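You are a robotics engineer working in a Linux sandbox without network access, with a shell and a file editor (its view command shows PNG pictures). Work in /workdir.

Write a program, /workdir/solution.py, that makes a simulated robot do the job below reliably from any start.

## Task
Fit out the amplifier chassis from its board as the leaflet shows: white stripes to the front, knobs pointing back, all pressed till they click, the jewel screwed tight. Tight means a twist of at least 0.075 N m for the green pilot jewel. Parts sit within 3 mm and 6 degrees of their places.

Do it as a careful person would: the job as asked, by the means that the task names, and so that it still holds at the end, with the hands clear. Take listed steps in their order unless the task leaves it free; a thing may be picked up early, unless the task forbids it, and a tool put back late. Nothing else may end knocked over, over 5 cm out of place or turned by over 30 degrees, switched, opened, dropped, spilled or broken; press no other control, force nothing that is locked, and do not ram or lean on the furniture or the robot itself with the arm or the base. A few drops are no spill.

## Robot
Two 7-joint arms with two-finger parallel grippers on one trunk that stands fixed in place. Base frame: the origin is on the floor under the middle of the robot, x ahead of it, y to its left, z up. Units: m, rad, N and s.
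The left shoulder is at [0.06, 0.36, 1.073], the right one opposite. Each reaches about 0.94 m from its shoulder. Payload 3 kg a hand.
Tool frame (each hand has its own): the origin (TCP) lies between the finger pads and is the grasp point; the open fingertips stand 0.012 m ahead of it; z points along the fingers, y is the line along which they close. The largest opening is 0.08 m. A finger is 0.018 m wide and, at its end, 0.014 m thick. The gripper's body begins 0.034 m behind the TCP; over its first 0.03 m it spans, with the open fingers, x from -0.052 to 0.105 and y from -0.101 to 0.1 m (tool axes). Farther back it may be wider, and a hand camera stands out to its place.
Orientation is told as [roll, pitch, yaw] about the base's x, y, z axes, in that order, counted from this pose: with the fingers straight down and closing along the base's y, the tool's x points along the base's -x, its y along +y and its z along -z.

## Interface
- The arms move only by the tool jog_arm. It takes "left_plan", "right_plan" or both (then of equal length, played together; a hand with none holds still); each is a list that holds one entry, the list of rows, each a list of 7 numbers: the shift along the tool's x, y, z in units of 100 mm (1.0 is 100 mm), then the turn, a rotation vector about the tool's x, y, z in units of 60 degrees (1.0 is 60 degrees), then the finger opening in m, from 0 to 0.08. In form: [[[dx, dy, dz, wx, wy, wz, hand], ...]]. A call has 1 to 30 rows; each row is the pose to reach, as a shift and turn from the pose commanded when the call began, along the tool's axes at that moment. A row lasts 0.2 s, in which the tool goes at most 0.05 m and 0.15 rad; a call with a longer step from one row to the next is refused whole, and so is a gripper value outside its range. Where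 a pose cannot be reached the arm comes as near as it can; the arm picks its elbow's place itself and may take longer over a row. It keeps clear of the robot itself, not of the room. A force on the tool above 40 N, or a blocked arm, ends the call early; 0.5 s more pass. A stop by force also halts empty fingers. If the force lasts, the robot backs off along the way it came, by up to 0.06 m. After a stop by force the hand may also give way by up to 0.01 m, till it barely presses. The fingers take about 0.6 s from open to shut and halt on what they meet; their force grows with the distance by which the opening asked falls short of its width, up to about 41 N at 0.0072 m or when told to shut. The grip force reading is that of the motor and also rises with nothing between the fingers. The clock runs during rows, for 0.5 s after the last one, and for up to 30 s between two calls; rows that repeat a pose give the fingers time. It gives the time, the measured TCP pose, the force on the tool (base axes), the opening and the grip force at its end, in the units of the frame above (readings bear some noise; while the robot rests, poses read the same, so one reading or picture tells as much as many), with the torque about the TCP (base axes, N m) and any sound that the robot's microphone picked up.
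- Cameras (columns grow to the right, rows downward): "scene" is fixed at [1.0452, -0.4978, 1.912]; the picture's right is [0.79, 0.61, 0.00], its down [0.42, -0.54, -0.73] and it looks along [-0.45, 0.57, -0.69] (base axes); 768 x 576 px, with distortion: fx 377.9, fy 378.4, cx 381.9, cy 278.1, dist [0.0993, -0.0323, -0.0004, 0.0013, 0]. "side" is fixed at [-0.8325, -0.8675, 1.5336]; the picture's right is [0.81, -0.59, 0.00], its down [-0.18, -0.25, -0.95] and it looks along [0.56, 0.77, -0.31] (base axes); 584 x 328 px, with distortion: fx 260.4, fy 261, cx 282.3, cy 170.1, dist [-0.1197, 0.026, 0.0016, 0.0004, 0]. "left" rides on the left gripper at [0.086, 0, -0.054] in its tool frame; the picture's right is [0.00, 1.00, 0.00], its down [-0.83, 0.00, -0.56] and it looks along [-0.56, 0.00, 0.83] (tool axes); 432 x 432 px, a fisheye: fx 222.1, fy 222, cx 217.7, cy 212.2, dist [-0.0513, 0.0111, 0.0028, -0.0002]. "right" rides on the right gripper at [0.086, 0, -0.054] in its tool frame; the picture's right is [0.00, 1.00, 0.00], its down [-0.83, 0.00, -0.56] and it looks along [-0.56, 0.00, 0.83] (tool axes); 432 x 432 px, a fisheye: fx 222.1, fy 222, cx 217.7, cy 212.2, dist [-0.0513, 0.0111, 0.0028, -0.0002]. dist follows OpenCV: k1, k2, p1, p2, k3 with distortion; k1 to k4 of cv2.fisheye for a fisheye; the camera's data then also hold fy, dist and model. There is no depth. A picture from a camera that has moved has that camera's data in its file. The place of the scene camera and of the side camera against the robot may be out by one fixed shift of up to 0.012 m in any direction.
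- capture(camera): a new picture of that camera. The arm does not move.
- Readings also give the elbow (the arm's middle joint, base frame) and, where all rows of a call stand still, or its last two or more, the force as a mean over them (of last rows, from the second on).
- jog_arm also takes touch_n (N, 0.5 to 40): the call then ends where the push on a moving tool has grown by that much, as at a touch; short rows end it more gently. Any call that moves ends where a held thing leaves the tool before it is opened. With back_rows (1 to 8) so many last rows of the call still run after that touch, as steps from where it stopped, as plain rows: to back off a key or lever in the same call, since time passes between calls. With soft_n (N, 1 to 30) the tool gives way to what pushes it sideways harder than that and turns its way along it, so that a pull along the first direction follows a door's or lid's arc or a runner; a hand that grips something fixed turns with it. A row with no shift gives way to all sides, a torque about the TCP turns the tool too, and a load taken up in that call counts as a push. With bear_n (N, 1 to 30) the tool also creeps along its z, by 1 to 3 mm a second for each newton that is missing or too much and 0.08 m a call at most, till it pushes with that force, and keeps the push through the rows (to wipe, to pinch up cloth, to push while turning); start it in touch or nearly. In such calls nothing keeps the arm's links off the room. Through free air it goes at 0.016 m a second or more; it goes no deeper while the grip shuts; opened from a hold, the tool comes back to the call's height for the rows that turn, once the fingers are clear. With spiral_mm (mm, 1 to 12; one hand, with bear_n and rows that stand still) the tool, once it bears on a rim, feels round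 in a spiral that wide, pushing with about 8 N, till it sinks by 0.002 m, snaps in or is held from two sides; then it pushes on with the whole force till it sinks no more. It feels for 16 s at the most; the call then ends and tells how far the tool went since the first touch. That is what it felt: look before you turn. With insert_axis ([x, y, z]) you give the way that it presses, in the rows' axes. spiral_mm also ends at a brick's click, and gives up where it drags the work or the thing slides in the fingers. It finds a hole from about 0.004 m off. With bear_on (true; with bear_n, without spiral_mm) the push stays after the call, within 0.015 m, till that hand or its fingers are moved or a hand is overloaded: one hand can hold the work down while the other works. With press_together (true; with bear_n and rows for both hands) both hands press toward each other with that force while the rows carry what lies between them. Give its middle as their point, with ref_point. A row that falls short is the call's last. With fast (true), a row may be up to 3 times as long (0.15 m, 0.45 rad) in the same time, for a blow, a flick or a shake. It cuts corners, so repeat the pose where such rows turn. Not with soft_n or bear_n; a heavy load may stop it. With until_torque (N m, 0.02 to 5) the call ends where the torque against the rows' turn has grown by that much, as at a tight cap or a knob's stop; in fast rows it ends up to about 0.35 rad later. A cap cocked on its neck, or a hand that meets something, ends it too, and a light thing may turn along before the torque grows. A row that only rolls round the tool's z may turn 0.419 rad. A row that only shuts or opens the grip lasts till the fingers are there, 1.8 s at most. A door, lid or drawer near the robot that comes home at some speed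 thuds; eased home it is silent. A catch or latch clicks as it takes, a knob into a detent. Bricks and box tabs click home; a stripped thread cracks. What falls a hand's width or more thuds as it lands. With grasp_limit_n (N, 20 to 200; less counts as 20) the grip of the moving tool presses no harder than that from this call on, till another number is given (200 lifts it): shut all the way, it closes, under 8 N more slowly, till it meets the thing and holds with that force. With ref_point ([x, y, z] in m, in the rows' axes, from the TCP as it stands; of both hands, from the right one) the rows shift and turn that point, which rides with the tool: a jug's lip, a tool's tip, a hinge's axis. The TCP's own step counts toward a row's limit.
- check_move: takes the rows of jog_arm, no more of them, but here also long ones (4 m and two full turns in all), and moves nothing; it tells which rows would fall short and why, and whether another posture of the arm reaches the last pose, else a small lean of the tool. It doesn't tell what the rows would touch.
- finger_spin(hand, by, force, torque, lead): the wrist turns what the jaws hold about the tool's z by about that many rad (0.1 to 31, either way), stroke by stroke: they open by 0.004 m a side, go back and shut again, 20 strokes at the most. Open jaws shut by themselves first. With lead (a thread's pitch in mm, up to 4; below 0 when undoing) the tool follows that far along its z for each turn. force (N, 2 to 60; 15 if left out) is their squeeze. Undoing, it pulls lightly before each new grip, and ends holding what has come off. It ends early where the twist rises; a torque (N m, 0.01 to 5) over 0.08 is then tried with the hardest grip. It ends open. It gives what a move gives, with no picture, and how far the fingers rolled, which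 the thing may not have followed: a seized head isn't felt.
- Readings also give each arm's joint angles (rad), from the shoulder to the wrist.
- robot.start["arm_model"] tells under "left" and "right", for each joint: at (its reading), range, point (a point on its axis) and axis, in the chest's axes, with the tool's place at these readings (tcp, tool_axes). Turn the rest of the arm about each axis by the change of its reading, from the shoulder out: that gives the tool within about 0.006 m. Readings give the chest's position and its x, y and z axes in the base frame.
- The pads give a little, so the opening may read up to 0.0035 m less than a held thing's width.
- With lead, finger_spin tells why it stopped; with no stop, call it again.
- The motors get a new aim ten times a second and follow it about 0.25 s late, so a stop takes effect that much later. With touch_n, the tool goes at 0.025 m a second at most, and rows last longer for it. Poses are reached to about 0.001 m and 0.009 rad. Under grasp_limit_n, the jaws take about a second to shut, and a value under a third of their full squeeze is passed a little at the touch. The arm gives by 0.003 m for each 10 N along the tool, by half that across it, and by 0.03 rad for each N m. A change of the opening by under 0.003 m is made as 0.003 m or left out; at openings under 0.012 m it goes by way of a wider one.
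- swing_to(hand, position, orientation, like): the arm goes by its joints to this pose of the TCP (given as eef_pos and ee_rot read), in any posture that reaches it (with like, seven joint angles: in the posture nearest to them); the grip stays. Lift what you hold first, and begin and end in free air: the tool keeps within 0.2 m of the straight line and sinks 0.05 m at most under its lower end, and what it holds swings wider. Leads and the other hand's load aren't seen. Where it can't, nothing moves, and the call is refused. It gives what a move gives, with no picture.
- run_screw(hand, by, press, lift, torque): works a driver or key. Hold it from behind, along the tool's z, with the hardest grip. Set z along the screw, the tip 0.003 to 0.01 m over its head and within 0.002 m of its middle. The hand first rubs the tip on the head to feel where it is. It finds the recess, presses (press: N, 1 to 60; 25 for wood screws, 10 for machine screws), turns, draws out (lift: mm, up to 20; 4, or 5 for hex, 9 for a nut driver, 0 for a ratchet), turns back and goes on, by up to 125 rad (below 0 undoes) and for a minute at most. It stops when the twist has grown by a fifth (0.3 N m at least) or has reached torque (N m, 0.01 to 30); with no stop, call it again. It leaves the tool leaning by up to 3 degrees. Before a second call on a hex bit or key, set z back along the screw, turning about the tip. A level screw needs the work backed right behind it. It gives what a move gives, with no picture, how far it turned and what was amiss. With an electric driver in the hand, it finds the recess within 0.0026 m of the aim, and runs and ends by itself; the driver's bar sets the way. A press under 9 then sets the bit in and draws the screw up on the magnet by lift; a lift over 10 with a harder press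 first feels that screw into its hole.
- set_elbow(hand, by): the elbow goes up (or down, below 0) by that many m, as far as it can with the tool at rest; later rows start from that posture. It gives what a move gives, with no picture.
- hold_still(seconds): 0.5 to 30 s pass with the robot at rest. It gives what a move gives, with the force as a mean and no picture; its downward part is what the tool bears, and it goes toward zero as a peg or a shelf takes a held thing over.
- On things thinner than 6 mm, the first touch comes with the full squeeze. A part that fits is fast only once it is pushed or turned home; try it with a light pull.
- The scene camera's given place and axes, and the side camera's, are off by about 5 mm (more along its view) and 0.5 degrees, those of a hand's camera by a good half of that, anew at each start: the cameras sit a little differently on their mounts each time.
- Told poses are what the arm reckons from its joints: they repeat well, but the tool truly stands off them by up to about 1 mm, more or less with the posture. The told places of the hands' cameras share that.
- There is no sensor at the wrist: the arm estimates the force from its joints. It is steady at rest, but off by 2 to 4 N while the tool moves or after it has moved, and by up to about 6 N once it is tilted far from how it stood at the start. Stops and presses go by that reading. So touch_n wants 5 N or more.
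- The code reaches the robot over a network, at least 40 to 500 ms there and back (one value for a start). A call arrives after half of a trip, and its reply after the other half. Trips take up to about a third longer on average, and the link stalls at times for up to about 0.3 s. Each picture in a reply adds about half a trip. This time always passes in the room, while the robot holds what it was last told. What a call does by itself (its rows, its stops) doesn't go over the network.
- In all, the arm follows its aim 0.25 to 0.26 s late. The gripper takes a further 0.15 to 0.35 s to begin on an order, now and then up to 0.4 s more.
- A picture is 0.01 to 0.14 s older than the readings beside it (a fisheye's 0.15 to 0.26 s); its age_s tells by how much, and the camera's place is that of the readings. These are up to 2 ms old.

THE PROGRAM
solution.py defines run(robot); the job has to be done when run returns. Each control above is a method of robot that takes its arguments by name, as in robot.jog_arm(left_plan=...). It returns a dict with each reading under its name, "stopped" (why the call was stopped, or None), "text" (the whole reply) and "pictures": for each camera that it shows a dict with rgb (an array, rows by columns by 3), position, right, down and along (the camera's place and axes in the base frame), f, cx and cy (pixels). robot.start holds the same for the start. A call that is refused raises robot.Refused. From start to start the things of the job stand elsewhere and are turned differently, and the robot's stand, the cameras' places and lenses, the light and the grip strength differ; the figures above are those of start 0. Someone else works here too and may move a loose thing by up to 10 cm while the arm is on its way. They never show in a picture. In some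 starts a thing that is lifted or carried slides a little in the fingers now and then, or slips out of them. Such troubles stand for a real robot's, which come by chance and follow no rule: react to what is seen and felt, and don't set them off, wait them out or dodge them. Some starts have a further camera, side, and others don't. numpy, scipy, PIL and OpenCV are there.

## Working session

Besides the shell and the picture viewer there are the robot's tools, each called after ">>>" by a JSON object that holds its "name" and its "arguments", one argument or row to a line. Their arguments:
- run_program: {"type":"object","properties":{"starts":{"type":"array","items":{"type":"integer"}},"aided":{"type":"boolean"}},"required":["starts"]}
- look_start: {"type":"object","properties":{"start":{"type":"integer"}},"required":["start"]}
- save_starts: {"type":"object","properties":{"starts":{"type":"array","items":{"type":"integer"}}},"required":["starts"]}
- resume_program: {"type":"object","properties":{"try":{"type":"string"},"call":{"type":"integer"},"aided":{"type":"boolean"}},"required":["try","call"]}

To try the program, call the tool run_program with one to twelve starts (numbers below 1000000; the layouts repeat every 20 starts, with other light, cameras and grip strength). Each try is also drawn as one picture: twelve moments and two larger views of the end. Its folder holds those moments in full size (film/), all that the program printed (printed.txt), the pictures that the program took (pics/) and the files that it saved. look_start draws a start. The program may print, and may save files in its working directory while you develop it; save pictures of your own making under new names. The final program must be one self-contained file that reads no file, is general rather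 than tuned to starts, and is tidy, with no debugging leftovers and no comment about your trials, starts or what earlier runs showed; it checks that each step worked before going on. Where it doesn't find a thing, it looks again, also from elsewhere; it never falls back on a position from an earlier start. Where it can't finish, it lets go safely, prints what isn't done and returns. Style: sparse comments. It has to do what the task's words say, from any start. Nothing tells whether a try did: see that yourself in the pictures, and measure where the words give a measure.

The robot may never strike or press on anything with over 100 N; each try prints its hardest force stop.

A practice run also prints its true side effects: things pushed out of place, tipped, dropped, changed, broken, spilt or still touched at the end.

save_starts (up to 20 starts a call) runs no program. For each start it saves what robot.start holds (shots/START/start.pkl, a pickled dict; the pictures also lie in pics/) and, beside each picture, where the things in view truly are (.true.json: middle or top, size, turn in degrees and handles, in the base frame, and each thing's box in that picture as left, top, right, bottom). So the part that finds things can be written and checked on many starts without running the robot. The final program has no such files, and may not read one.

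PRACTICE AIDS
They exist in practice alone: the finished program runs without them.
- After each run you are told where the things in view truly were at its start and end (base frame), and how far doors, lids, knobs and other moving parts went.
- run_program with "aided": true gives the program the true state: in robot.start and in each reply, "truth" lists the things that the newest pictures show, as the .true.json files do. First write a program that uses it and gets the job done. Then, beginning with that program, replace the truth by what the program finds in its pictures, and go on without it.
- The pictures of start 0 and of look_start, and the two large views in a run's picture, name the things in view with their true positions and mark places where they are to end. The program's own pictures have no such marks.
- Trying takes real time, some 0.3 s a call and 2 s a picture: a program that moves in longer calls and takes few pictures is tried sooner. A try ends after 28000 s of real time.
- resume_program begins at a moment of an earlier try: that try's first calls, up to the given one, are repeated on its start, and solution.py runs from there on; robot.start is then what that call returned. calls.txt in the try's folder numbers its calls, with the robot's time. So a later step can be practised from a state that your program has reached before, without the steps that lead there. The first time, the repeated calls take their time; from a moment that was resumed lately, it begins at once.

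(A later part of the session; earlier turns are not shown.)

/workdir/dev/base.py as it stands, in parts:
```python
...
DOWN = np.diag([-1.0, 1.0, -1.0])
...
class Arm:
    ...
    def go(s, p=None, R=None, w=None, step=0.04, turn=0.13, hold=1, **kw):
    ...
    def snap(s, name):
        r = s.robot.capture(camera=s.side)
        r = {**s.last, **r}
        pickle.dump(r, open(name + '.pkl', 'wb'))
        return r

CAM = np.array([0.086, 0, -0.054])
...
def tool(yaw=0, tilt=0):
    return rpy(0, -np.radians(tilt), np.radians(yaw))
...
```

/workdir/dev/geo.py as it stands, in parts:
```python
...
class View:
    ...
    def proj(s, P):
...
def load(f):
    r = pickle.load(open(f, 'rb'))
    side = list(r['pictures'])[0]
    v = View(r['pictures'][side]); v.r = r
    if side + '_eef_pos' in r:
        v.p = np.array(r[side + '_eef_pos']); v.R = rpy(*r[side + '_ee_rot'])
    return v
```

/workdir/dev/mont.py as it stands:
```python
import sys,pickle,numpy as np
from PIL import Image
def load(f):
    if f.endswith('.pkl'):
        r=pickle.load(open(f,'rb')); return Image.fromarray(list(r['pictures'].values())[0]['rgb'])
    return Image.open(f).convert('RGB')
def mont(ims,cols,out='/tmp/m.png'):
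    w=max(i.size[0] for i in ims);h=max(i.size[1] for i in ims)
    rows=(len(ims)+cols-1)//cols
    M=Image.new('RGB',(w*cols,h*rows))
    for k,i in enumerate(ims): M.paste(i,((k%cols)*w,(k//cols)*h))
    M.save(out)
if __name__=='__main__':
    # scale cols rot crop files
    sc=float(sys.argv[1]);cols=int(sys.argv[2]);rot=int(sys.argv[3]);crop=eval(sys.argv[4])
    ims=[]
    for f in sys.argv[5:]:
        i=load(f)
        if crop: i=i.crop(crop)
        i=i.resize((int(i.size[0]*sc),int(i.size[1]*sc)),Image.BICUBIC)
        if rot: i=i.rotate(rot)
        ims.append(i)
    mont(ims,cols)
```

>>> {"name": "resume_program", "arguments": {
  "try": "006_start0",
  "call": 29,
  "aided": true
}}

```text
start 0: the program ran to its end; ended at 201 s after 31 calls; force stops 1, the hardest at 40 N; side effects: none; picture: runs/008_start0/film.png
truly, at the start (base frame, m): blue filter can middle [0.75, 0.365, 0.934], turned -65.0 degrees; brown-based rectifier valve middle [0.75, 0.29, 0.937], turned -120.0 degrees; tall power valve middle [0.825, 0.29, 0.947], turned -75.0 degrees; tall power valve middle [0.825, 0.365, 0.947], turned -110.0 degrees; small preamp valve middle [0.825, -0.172, 0.924], turned -90.0 degrees; small preamp valve middle [0.825, -0.227, 0.924], turned -90.0 degrees; small preamp valve middle [0.825, -0.282, 0.924], turned -90.0 degrees; valve shield middle [0.75, -0.172, 0.926], turned -90.0 degrees; valve shield middle [0.75, -0.227, 0.926], turned -90.0 degrees; valve shield middle [0.75, -0.282, 0.926], turned -90.0 degrees; oxblood pointer knob middle [0.68, 0.29, 0.904], turned -50.0 degrees; oxblood pointer knob middle [0.68, 0.365, 0.904], turned -115.0 degrees; green pilot jewel middle [0.68, -0.225, 0.903], turned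 -90.0 degrees; amplifier chassis middle [0.763, 0.05, 0.954], turned -90.0 degrees; amplifier kit board middle [0.755, 0.05, 0.894], turned -90.0 degrees; amplifier leaflet middle [0.737, 0.646, 1.013], turned -91.0 degrees
truly, at the end (base frame, m): blue filter can middle [0.751, 0.365, 0.934], turned -65.0 degrees; brown-based rectifier valve middle [0.751, 0.29, 0.937], turned -120.0 degrees; tall power valve middle [0.826, 0.29, 0.947], turned -75.0 degrees; tall power valve middle [0.826, 0.365, 0.947], turned -110.0 degrees; small preamp valve middle [0.825, -0.172, 0.924], turned -90.0 degrees; small preamp valve middle [0.825, -0.227, 0.924], turned -90.0 degrees; small preamp valve middle [0.825, -0.282, 0.924], turned -90.0 degrees; valve shield middle [0.75, -0.172, 0.926], turned -90.0 degrees; valve shield middle [0.75, -0.227, 0.926], turned -90.0 degrees; valve shield middle [0.75, -0.282, 0.926], turned -90.0 degrees; oxblood pointer knob middle [0.697, 0.0, 0.954], turned -90.0 degrees; oxblood pointer knob middle [0.681, 0.365, 0.904], turned -115.0 degrees; green pilot jewel middle [0.698, 0.16, 0.956], turned 99.0 degrees; amplifier chassis middle [0.763, 0.05, 0.954], turned -90.0 degrees; amplifier kit board middle [0.755, 0.05, 0.894], turned -90.0 degrees; amplifier valve middle [0.94, -0.08, 0.921], turned 180.0 degrees
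02, -0.26] F=[0.0, 0.8, -0.6] T=[0.01, 0.06, 0.14] w=0.0 g=31.4 stops so far: 1, the hardest at 40 N
lift: t=170.2 p=[0.6804, 0.3656, 0.9313] r=[0.011, 0.0, -0.253] F=[0.5, 1.5, 0.4] T=[-0.03, 0.13, 0.1] w=0.0 g=32.1 stops so far: 1, the hardest at 40 N
over: t=176.9 p=[0.699, -0.0596, 0.9788] r=[-0.002, -0.002, 0.178] F=[0.7, 0.7, -0.3] T=[0.02, -0.01, 0.26] w=0.0 g=32.0 stops so far: 1, the hardest at 40 N
   TRUE {'name': 'oxblood pointer knob', 'centre': [0.697, 0.0, 0.954], 'yaw': -90.0, 'tilt': 0, 'foot_top_z': [0.945, 0.963]}
   TRUE {'name': 'oxblood pointer knob', 'centre': [0.681, 0.365, 0.904], 'yaw': -115.0, 'tilt': 0, 'foot_top_z': [0.895, 0.913]}
touch: t=180.1 p=[0.6992, -0.0597, 0.9694] r=[-0.002, -0.002, 0.178] F=[1.1, 0.4, 1.0] T=[0.25, 0.18, 0.19] w=0.0 g=32.0 stops so far: 1, the hardest at 40 N stopped in row 8 (left hand): the force on the tool changed by as much as was asked; the commanded pose now lies on the row's line, as far along as the tool got
   TRUE {'name': 'oxblood pointer knob', 'centre': [0.697, 0.0, 0.954], 'yaw': -90.0, 'tilt': 0, 'foot_top_z': [0.945, 0.963]}
   TRUE {'name': 'oxblood pointer knob', 'centre': [0.681, 0.365, 0.904], 'yaw': -115.0, 'tilt': 0, 'foot_top_z': [0.895, 0.913]}
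spiral: t=195.4 p=[0.6913, -0.058, 0.9693] r=[-0.004, -0.005, 0.154] F=[-1.2, -4.3, 3.9] T=[0.33, 0.06, 0.37] w=0.0 g=32.0 the left tool went since the first touch: [-0.008, 0.0018, 0.0] stops so far: 1, the hardest at 40 N
   TRUE {'name': 'oxblood pointer knob', 'centre': [0.697, 0.0, 0.954], 'yaw': -90.0, 'tilt': 0, 'foot_top_z': [0.945, 0.963]}
   TRUE {'name': 'oxblood pointer knob', 'centre': [0.681, 0.365, 0.904], 'yaw': -115.0, 'tilt': 0, 'foot_top_z': [0.895, 0.913]}
open: t=198.9 p=[0.6917, -0.0575, 0.9693] r=[-0.006, -0.005, 0.154] F=[0.6, -1.8, 0.6] T=[0.22, 0.15, 0.33] w=0.04 g=0.1 stops so far: 1, the hardest at 40 N
SHORT [ 0.6913 -0.058   1.    ] [ 0.6924 -0.0548  0.9944] gles: [0.124, -0.033, -0.014, 2.033, 0.002, 1.143, 0.112]
right_elbow: [0.1321, -0.3521, 1.3921]
left joints allow a turn about the tool's z of: [4.712, -1.396]
chest position: [-0.0001, 0.0, 1.0729]
chest axes: [[1.0, 0.0, 0.0], [0.0, 1.0, 0.0], [0.0, 0.0, 1.0]]
stops so far: 1, the hardest at 40 N
   TRUE {'name': 'oxblood pointer knob', 'centre': [0.697, 0.0, 0.954], 'yaw': -90.0, 'tilt': 0, 'foot_top_z': [0.945, 0.963]}
   TRUE {'name': 'oxblood pointer knob', 'centre': [0.681, 0.365, 0.904], 'yaw': -115.0, 'tilt': 0, 'foot_top_z': [0.895, 0.913]}
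```

```bash
cd /workdir; cat $(ls -d runs/* | tail -1)/printed.txt | sed "s/'name': 'oxblood pointer knob', //"
```

```text
down: t=135.0 p=[0.6799, 0.29, 0.9105] r=[0.0, 0.001, 0.256] F=[0.2, 0.1, 0.6] T=[0.23, 0.11, 0.06] w=0.0397 g=0.1
grip: t=137.5 p=[0.6799, 0.29, 0.9107] r=[0.0, 0.002, 0.266] F=[0.1, -0.1, 0.9] T=[0.27, 0.08, 0.11] w=0.0206 g=41.0
lift: t=139.7 p=[0.6799, 0.2901, 0.9306] r=[0.0, 0.002, 0.266] F=[0.8, 1.3, -1.8] T=[0.02, 0.22, -0.02] w=0.0206 g=41.3
over: t=145.7 p=[0.6975, -0.0005, 0.9789] r=[-0.002, -0.002, -0.435] F=[1.5, 0.5, -0.1] T=[0.05, 0.31, 0.13] w=0.0206 g=41.3
   TRUE {'centre': [0.698, -0.001, 0.972], 'yaw': -90.0, 'tilt': 0, 'foot_top_z': [0.963, 0.981]}
   TRUE {'centre': [0.681, 0.365, 0.904], 'yaw': -115.0, 'tilt': 0, 'foot_top_z': [0.895, 0.913]}
touch: t=149.7 p=[0.6974, 0.0001, 0.9623] r=[0.002, 0.003, -0.435] F=[0.8, 1.1, 0.8] T=[-0.01, 0.03, 0.11] w=0.0206 g=40.9 stopped in row 12 (left hand): the force on the tool changed by as much as was asked; the commanded pose now lies on the row's line, as far along as the tool got
   TRUE {'centre': [0.698, 0.0, 0.956], 'yaw': -90.0, 'tilt': 1, 'foot_top_z': [0.946, 0.965]}
   TRUE {'centre': [0.681, 0.365, 0.904], 'yaw': -115.0, 'tilt': 0, 'foot_top_z': [0.895, 0.913]}
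spiral: t=155.4 p=[0.6966, 0.0005, 0.9609] r=[0.002, -0.005, -0.434] F=[-0.5, 1.4, 0.1] T=[-0.07, 0.07, 0.01] w=0.0206 g=41.2 the left tool went since the first touch: [-0.0003, 0.0003, -0.0011] heard: snap stopped in row 3 (left hand): it sank and bears again, or is held from two sides; the commanded pose is now the measured one
   TRUE {'centre': [0.697, 0.0, 0.954], 'yaw': -90.0, 'tilt': 0, 'foot_top_z': [0.945, 0.963]}
   TRUE {'centre': [0.681, 0.365, 0.904], 'yaw': -115.0, 'tilt': 0, 'foot_top_z': [0.895, 0.913]}
open: t=158.4 p=[0.6966, 0.0005, 0.9609] r=[0.0, -0.005, -0.434] F=[0.3, 1.2, -0.8] T=[-0.06, 0.07, 0.02] w=0.0396 g=0.0
   TRUE {'centre': [0.697, 0.0, 0.954], 'yaw': -90.0, 'tilt': 0, 'foot_top_z': [0.945, 0.963]}
   TRUE {'centre': [0.681, 0.365, 0.904], 'yaw': -115.0, 'tilt': 0, 'foot_top_z': [0.895, 0.913]}
down: t=166.0 p=[0.6813, 0.3649, 0.9508] r=[0.002, 0.002, -0.26] F=[-0.1, 0.7, -0.5] T=[0.02, 0.06, 0.17] w=0.0396 g=0.1 stops so far: 1, the hardest at 40 N stopped in row 5 (left hand): the force on the tool passed its limit at 40 N (the readings are from after the stop); the commanded pose is now the measured one
grip: t=168.3 p=[0.6814, 0.3651, 0.9511] r=[0.0, 0.002, -0.26] F=[0.0, 0.8, -0.6] T=[0.01, 0.06, 0.14] w=0.0 g=31.4 stops so far: 1, the hardest at 40 N
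lift: t=170.2 p=[0.6804, 0.3656, 0.9313] r=[0.011, 0.0, -0.253] F=[0.5, 1.5, 0.4] T=[-0.03, 0.13, 0.1] w=0.0 g=32.1 stops so far: 1, the hardest at 40 N
over: t=176.9 p=[0.699, -0.0596, 0.9788] r=[-0.002, -0.002, 0.178] F=[0.7, 0.7, -0.3] T=[0.02, -0.01, 0.26] w=0.0 g=32.0 stops so far: 1, the hardest at 40 N
   TRUE {'centre': [0.697, 0.0, 0.954], 'yaw': -90.0, 'tilt': 0, 'foot_top_z': [0.945, 0.963]}
   TRUE {'centre': [0.681, 0.365, 0.904], 'yaw': -115.0, 'tilt': 0, 'foot_top_z': [0.895, 0.913]}
touch: t=180.1 p=[0.6992, -0.0597, 0.9694] r=[-0.002, -0.002, 0.178] F=[1.1, 0.4, 1.0] T=[0.25, 0.18, 0.19] w=0.0 g=32.0 stops so far: 1, the hardest at 40 N stopped in row 8 (left hand): the force on the tool changed by as much as was asked; the commanded pose now lies on the row's line, as far along as the tool got
   TRUE {'centre': [0.697, 0.0, 0.954], 'yaw': -90.0, 'tilt': 0, 'foot_top_z': [0.945, 0.963]}
   TRUE {'centre': [0.681, 0.365, 0.904], 'yaw': -115.0, 'tilt': 0, 'foot_top_z': [0.895, 0.913]}
spiral: t=195.4 p=[0.6913, -0.058, 0.9693] r=[-0.004, -0.005, 0.154] F=[-1.2, -4.3, 3.9] T=[0.33, 0.06, 0.37] w=0.0 g=32.0 the left tool went since the first touch: [-0.008, 0.0018, 0.0] stops so far: 1, the hardest at 40 N
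   TRUE {'centre': [0.697, 0.0, 0.954], 'yaw': -90.0, 'tilt': 0, 'foot_top_z': [0.945, 0.963]}
   TRUE {'centre': [0.681, 0.365, 0.904], 'yaw': -115.0, 'tilt': 0, 'foot_top_z': [0.895, 0.913]}
open: t=198.9 p=[0.6917, -0.0575, 0.9693] r=[-0.006, -0.005, 0.154] F=[0.6, -1.8, 0.6] T=[0.22, 0.15, 0.33] w=0.04 g=0.1 stops so far: 1, the hardest at 40 N
SHORT [ 0.6913 -0.058   1.    ] [ 0.6924 -0.0548  0.9944] gles: [0.124, -0.033, -0.014, 2.033, 0.002, 1.143, 0.112]
right_elbow: [0.1321, -0.3521, 1.3921]
left joints allow a turn about the tool's z of: [4.712, -1.396]
chest position: [-0.0001, 0.0, 1.0729]
chest axes: [[1.0, 0.0, 0.0], [0.0, 1.0, 0.0], [0.0, 0.0, 1.0]]
stops so far: 1, the hardest at 40 N
   TRUE {'centre': [0.697, 0.0, 0.954], 'yaw': -90.0, 'tilt': 0, 'foot_top_z': [0.945, 0.963]}
   TRUE {'centre': [0.681, 0.365, 0.904], 'yaw': -115.0, 'tilt': 0, 'foot_top_z': [0.895, 0.913]}
```

```bash
cd /workdir; cat dev/base.py > solution.py; cat >> solution.py <<'E'

def run(robot):
    L = Arm(robot, 'left'); R = Arm(robot, 'right')
    T = tool(0, 56)
    R.go([0.55, -0.35, 1.2], DOWN)
    L.go([0.6, 0.3275, 1.1], T)
    for k, c in enumerate([(0.58, 0.3275, 0.955), (0.60, 0.16, 0.975), (0.60, 0.05, 0.975), (0.60, -0.05, 0.975)]):
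        L.go(np.array(c) - T @ CAM, T, hold=3); L.snap(f'l{k}')
    L.go([0.62, 0.2, 1.15], T)
    T2 = tool(90, 30)
    L.go([0.70, 0.22, 1.12], T2, hold=3); L.snap('l4')
    L.go([0.80, 0.30, 1.10], tool(80, 10), hold=3); L.snap('l5')
    L.go([0.7, 0.2, 1.15], tool(0, 10))
    L.go([0.55, 0.35, 1.2], DOWN)
    R.go([0.6, -0.255, 1.1], T)
    for k, c in enumerate([(0.60, -0.255, 0.95), (0.60, -0.10, 0.975)]):
        R.go(np.array(c) - T @ CAM, T, hold=3); R.snap(f'r{k}')
    R.go([0.65, -0.3, 1.1], T)
    R.go([0.80, -0.30, 1.05], tool(60, 30), hold=3); R.snap('r2')
E
```

```text
(no output)
```

>>> {"name": "run_program", "arguments": {
  "starts": [0]
}}

```text
start 0: the program ran to its end; ended at 41 s after 25 calls; force stops 0; side effects: none; picture: runs/009_start0/film.png
truly, at the start (base frame, m): blue filter can middle [0.75, 0.365, 0.934], turned -65.0 degrees; brown-based rectifier valve middle [0.75, 0.29, 0.937], turned -120.0 degrees; tall power valve middle [0.825, 0.29, 0.947], turned -75.0 degrees; tall power valve middle [0.825, 0.365, 0.947], turned -110.0 degrees; small preamp valve middle [0.825, -0.172, 0.924], turned -90.0 degrees; small preamp valve middle [0.825, -0.227, 0.924], turned -90.0 degrees; small preamp valve middle [0.825, -0.282, 0.924], turned -90.0 degrees; valve shield middle [0.75, -0.172, 0.926], turned -90.0 degrees; valve shield middle [0.75, -0.227, 0.926], turned -90.0 degrees; valve shield middle [0.75, -0.282, 0.926], turned -90.0 degrees; oxblood pointer knob middle [0.68, 0.29, 0.904], turned -50.0 degrees; oxblood pointer knob middle [0.68, 0.365, 0.904], turned -115.0 degrees; green pilot jewel middle [0.68, -0.225, 0.903], turned -90.0 degrees; amplifier chassis middle [0.763, 0.05,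 0.954], turned -90.0 degrees; amplifier kit board middle [0.755, 0.05, 0.894], turned -90.0 degrees; amplifier leaflet middle [0.737, 0.646, 1.013], turned -91.0 degrees
truly, at the end (base frame, m): blue filter can middle [0.75, 0.365, 0.934], turned -65.0 degrees; brown-based rectifier valve middle [0.75, 0.29, 0.937], turned -120.0 degrees; tall power valve middle [0.825, 0.29, 0.947], turned -75.0 degrees; tall power valve middle [0.825, 0.365, 0.947], turned -110.0 degrees; small preamp valve middle [0.825, -0.172, 0.924], turned -90.0 degrees; small preamp valve middle [0.825, -0.227, 0.924], turned -90.0 degrees; small preamp valve middle [0.825, -0.282, 0.924], turned -90.0 degrees; valve shield middle [0.75, -0.172, 0.926], turned -90.0 degrees; valve shield middle [0.75, -0.227, 0.926], turned -90.0 degrees; valve shield middle [0.75, -0.282, 0.926], turned -90.0 degrees; oxblood pointer knob middle [0.68, 0.29, 0.904], turned -50.0 degrees; oxblood pointer knob middle [0.68, 0.365, 0.904], turned -115.0 degrees; green pilot jewel middle [0.68, -0.225, 0.903], turned -90.0 degrees; flux cleaner spray trigger middle [0.955, -0.39, 1.06], turned to -0.0 degrees (shut 0.0, open 20.0); pedal enclosure middle [0.925, -0.24, 0.895], turned 180.0 degrees; flux cleaner spray middle [0.955, -0.42, 0.992], turned -90.0 degrees
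truly, parts that move: flux cleaner spray trigger turns from 0 (shut) to 20 (open) degrees: -0 at the start, -0 to -0 on the way, -0 at the end
SHORT [0.7  0.22 1.12] [0.6378 0.2055 1.1416] ce: 0.1
right_joint angles: [0.075, -0.229, -0.049, 1.991, -0.012, 1.377, 0.03]
right_elbow: [0.069, -0.363, 1.399]
left joints allow a turn about the tool's z of: [1.571, -4.189]
chest position: [-0.0001, -0.0001, 1.0729]
chest axes: [[1.0, -0.0001, 0.0], [0.0001, 1.0, 0.0001], [0.0, -0.0001, 1.0]]
SHORT [0.8 0.3 1.1] [0.6386 0.2075 1.1399] .08
right_grip_force: 0.0
right_joint angles: [0.075, -0.229, -0.049, 1.991, -0.01, 1.377, 0.031]
right_elbow: [0.069, -0.363, 1.399]
left joints allow a turn about the tool's z of: [1.571, -4.189]
chest position: [-0.0001, 0.0, 1.0729]
chest axes: [[1.0, 0.0, 0.0], [0.0, 1.0, 0.0], [0.0, 0.0, 1.0]]
SHORT [0.7  0.2  1.15] [0.6397 0.2077 1.1387] ip_force: 0.0
right_joint angles: [0.075, -0.229, -0.049, 1.991, -0.01, 1.377, 0.03]
right_elbow: [0.069, -0.363, 1.399]
left joints allow a turn about the tool's z of: [1.571, -4.189]
chest position: [0.0, 0.0001, 1.0729]
chest axes: [[1.0, 0.0, -0.0001], [0.0, 1.0, -0.0001], [0.0001, 0.0001, 1.0]]
SHORT [0.55 0.35 1.2 ] [0.6384 0.2109 1.139 ] _grip_force: 0.0
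right_joint angles: [0.075, -0.229, -0.049, 1.991, -0.01, 1.377, 0.03]
right_elbow: [0.069, -0.363, 1.399]
left joints allow a turn about the tool's z of: [1.571, -4.189]
chest position: [-0.0001, 0.0001, 1.0729]
chest axes: [[1.0, 0.0, 0.0], [0.0, 1.0, -0.0001], [0.0, 0.0001, 1.0]]
```

```bash
cd /workdir; cat > /tmp/t.py <<'E'
import sys; sys.path.insert(0,'dev')
from geo import *
import glob
D=sorted(glob.glob('runs/*'))[-1]
ims=[]
for n,c,z0 in [('l0',(0.75,0.365),0.89),('l0',(0.75,0.29),0.89),('l0',(0.825,0.365),0.89),('l0',(0.825,0.29),0.89),('l0',(0.68,0.29),0.89),('r0',(0.75,-0.227),0.89),('r0',(0.825,-0.227),0.89),('r0',(0.68,-0.225),0.89),('l1',(0.7475,0.195),0.93),('l1',(0.6975,0.16),0.93),('l2',(0.7475,0.025),0.93),('l2',(0.6975,0.0),0.93)]:
    v=load(f'{D}/{n}.pkl')
    d=np.array(c)-v.c[:2]; d/=np.linalg.norm(d); s=np.array([d[1],-d[0]])
    us=np.arange(-0.025,0.025,0.0002); zs=np.arange(z0+0.12,z0,-0.0002)
    Z,U=np.meshgrid(zs,us,indexing='ij')
    uv=v.proj(np.stack([c[0]+U*s[0],c[1]+U*s[1],Z],-1)).astype(np.float32)
    im=cv2.remap(v.rgb,uv[...,0],uv[...,1],cv2.INTER_CUBIC)
    im=np.clip(im*1.3,0,255).astype(np.uint8)
    im[::50,::4]=(255,0,0); im[::4,25::50]=(255,0,0)
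    ims.append(im[:600,:250])
Image.fromarray(np.vstack([np.hstack(ims[:6]),np.hstack(ims[6:])[250:]])).save('/tmp/m1.png')
E
python3 /tmp/t.py; R=$(ls -d runs/* | tail -1); python3 dev/mont.py 1.6 2 180 "(0,30,432,400)" $R/l4.pkl $R/l5.pkl $R/l2.pkl $R/r2.pkl
```

```text
(no output)
```

View /tmp/m1.png

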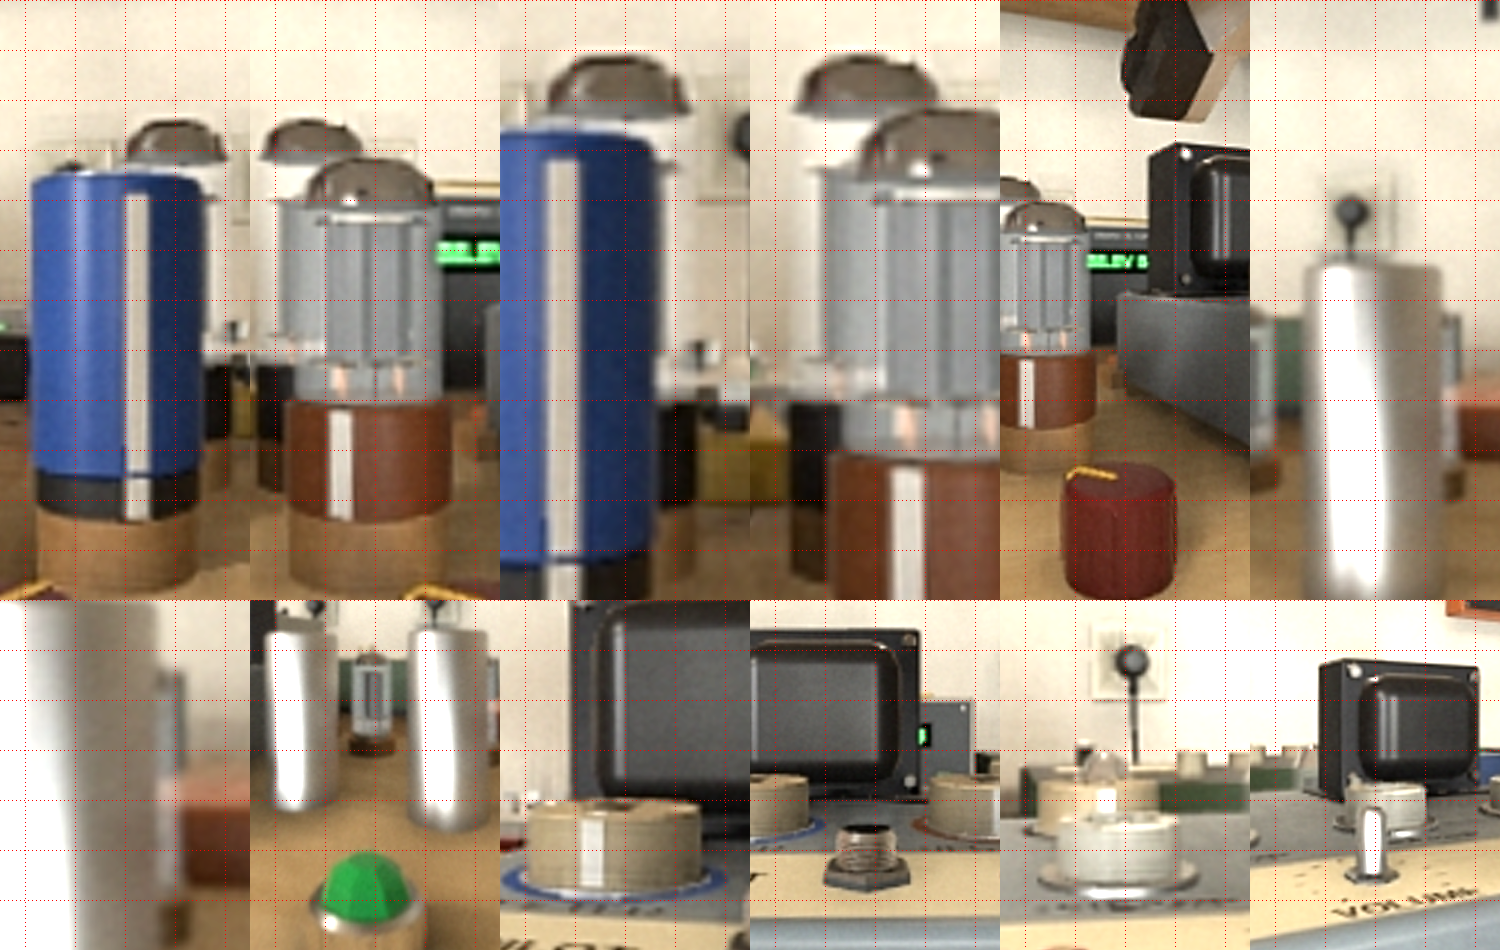

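View /tmp/m.png

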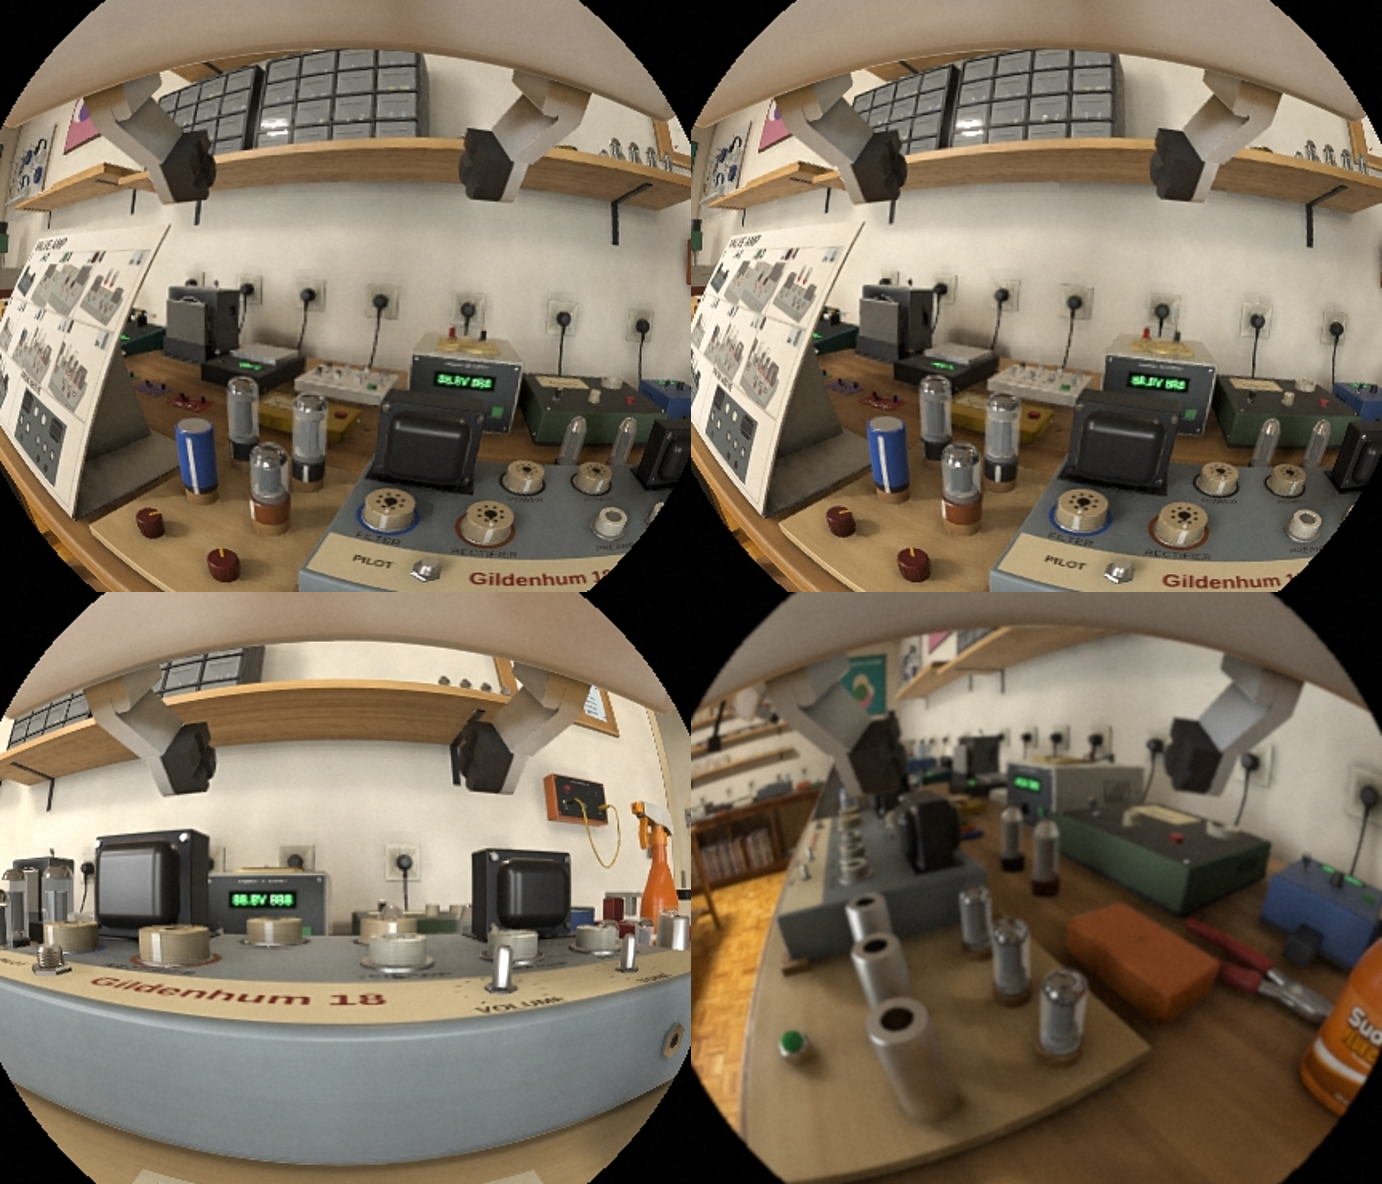

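```bash
cd /workdir; python3 - <<'E'
import pickle
for n in ['l0','l1','l2','l3','l4','l5','r0','r1','r2']:
    r=pickle.load(open(f'runs/009_start0/{n}.pkl','rb')); s='left' if n[0]=='l' else 'right'
    print(n,r[s+'_eef_pos'],r[s+'_ee_rot'],r[s+'_joint angles'],r[s+'_elbow'],r[s+'_wrist_force'],r['stopped'])
E
```

```text
l0 [0.6724, 0.3276, 0.9961] [-0.004, -0.977, 0.0] [-0.145, 0.276, 0.276, 2.452, 0.257, -0.572, -0.211] [0.2239, 0.361, 1.356] [1.3, -1.0, -0.1] None
l1 [0.6934, 0.1601, 1.0156] [-0.004, -0.977, 0.0] [0.435, 0.401, 0.12, 2.089, 1.091, -0.538, -0.74] [0.2358, 0.2669, 1.3318] [1.4, 0.1, -0.5] None
l2 [0.6929, 0.05, 1.0157] [-0.002, -0.977, -0.002] [0.855, 0.593, -0.164, 1.693, 1.677, -0.515, -1.161] [0.2311, 0.184, 1.289] [1.2, -0.6, 0.5] None
l3 [0.6922, -0.0483, 1.015] [-0.009, -0.984, 0.0] [1.159, 0.977, -0.721, 1.049, 2.875, -0.564, -2.047] [0.2291, 0.1101, 1.198] [1.3, 0.2, 0.5] None
l4 [0.6378, 0.2055, 1.1416] [-0.108, -0.89, 0.426] [1.442, 0.45, -1.178, 1.686, 2.869, -0.574, -2.131] [0.157, 0.2051, 1.344] [0.4, -0.8, 0.0] None
l5 [0.6386, 0.2075, 1.1399] [-0.122, -0.892, 0.444] [1.443, 0.452, -1.182, 1.693, 2.868, -0.564, -2.119] [0.157, 0.2051, 1.344] [-0.1, -1.1, 0.0] None
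r0 [0.6927, -0.2548, 0.9911] [0.002, -0.974, -0.005] [-2.025, -0.569, 2.066, 2.34, -0.375, -0.511, 0.808] [0.2141, -0.209, 1.3178] [-0.1, 1.0, -0.4] None
r1 [0.6923, -0.0998, 1.016] [0.002, -0.974, -0.005] [-1.696, -0.658, 2.005, 2.19, -0.175, -0.23, 0.873] [0.1621, -0.1499, 1.3021] [-0.9, 0.6, -1.6] None
r2 [0.7999, -0.3001, 1.0499] [-0.002, -0.527, 1.049] [-0.827, 0.84, 1.124, 1.536, -0.377, 0.871, -0.84] [0.2901, -0.4999, 1.258] [0.5, 1.8, 1.3] None
```

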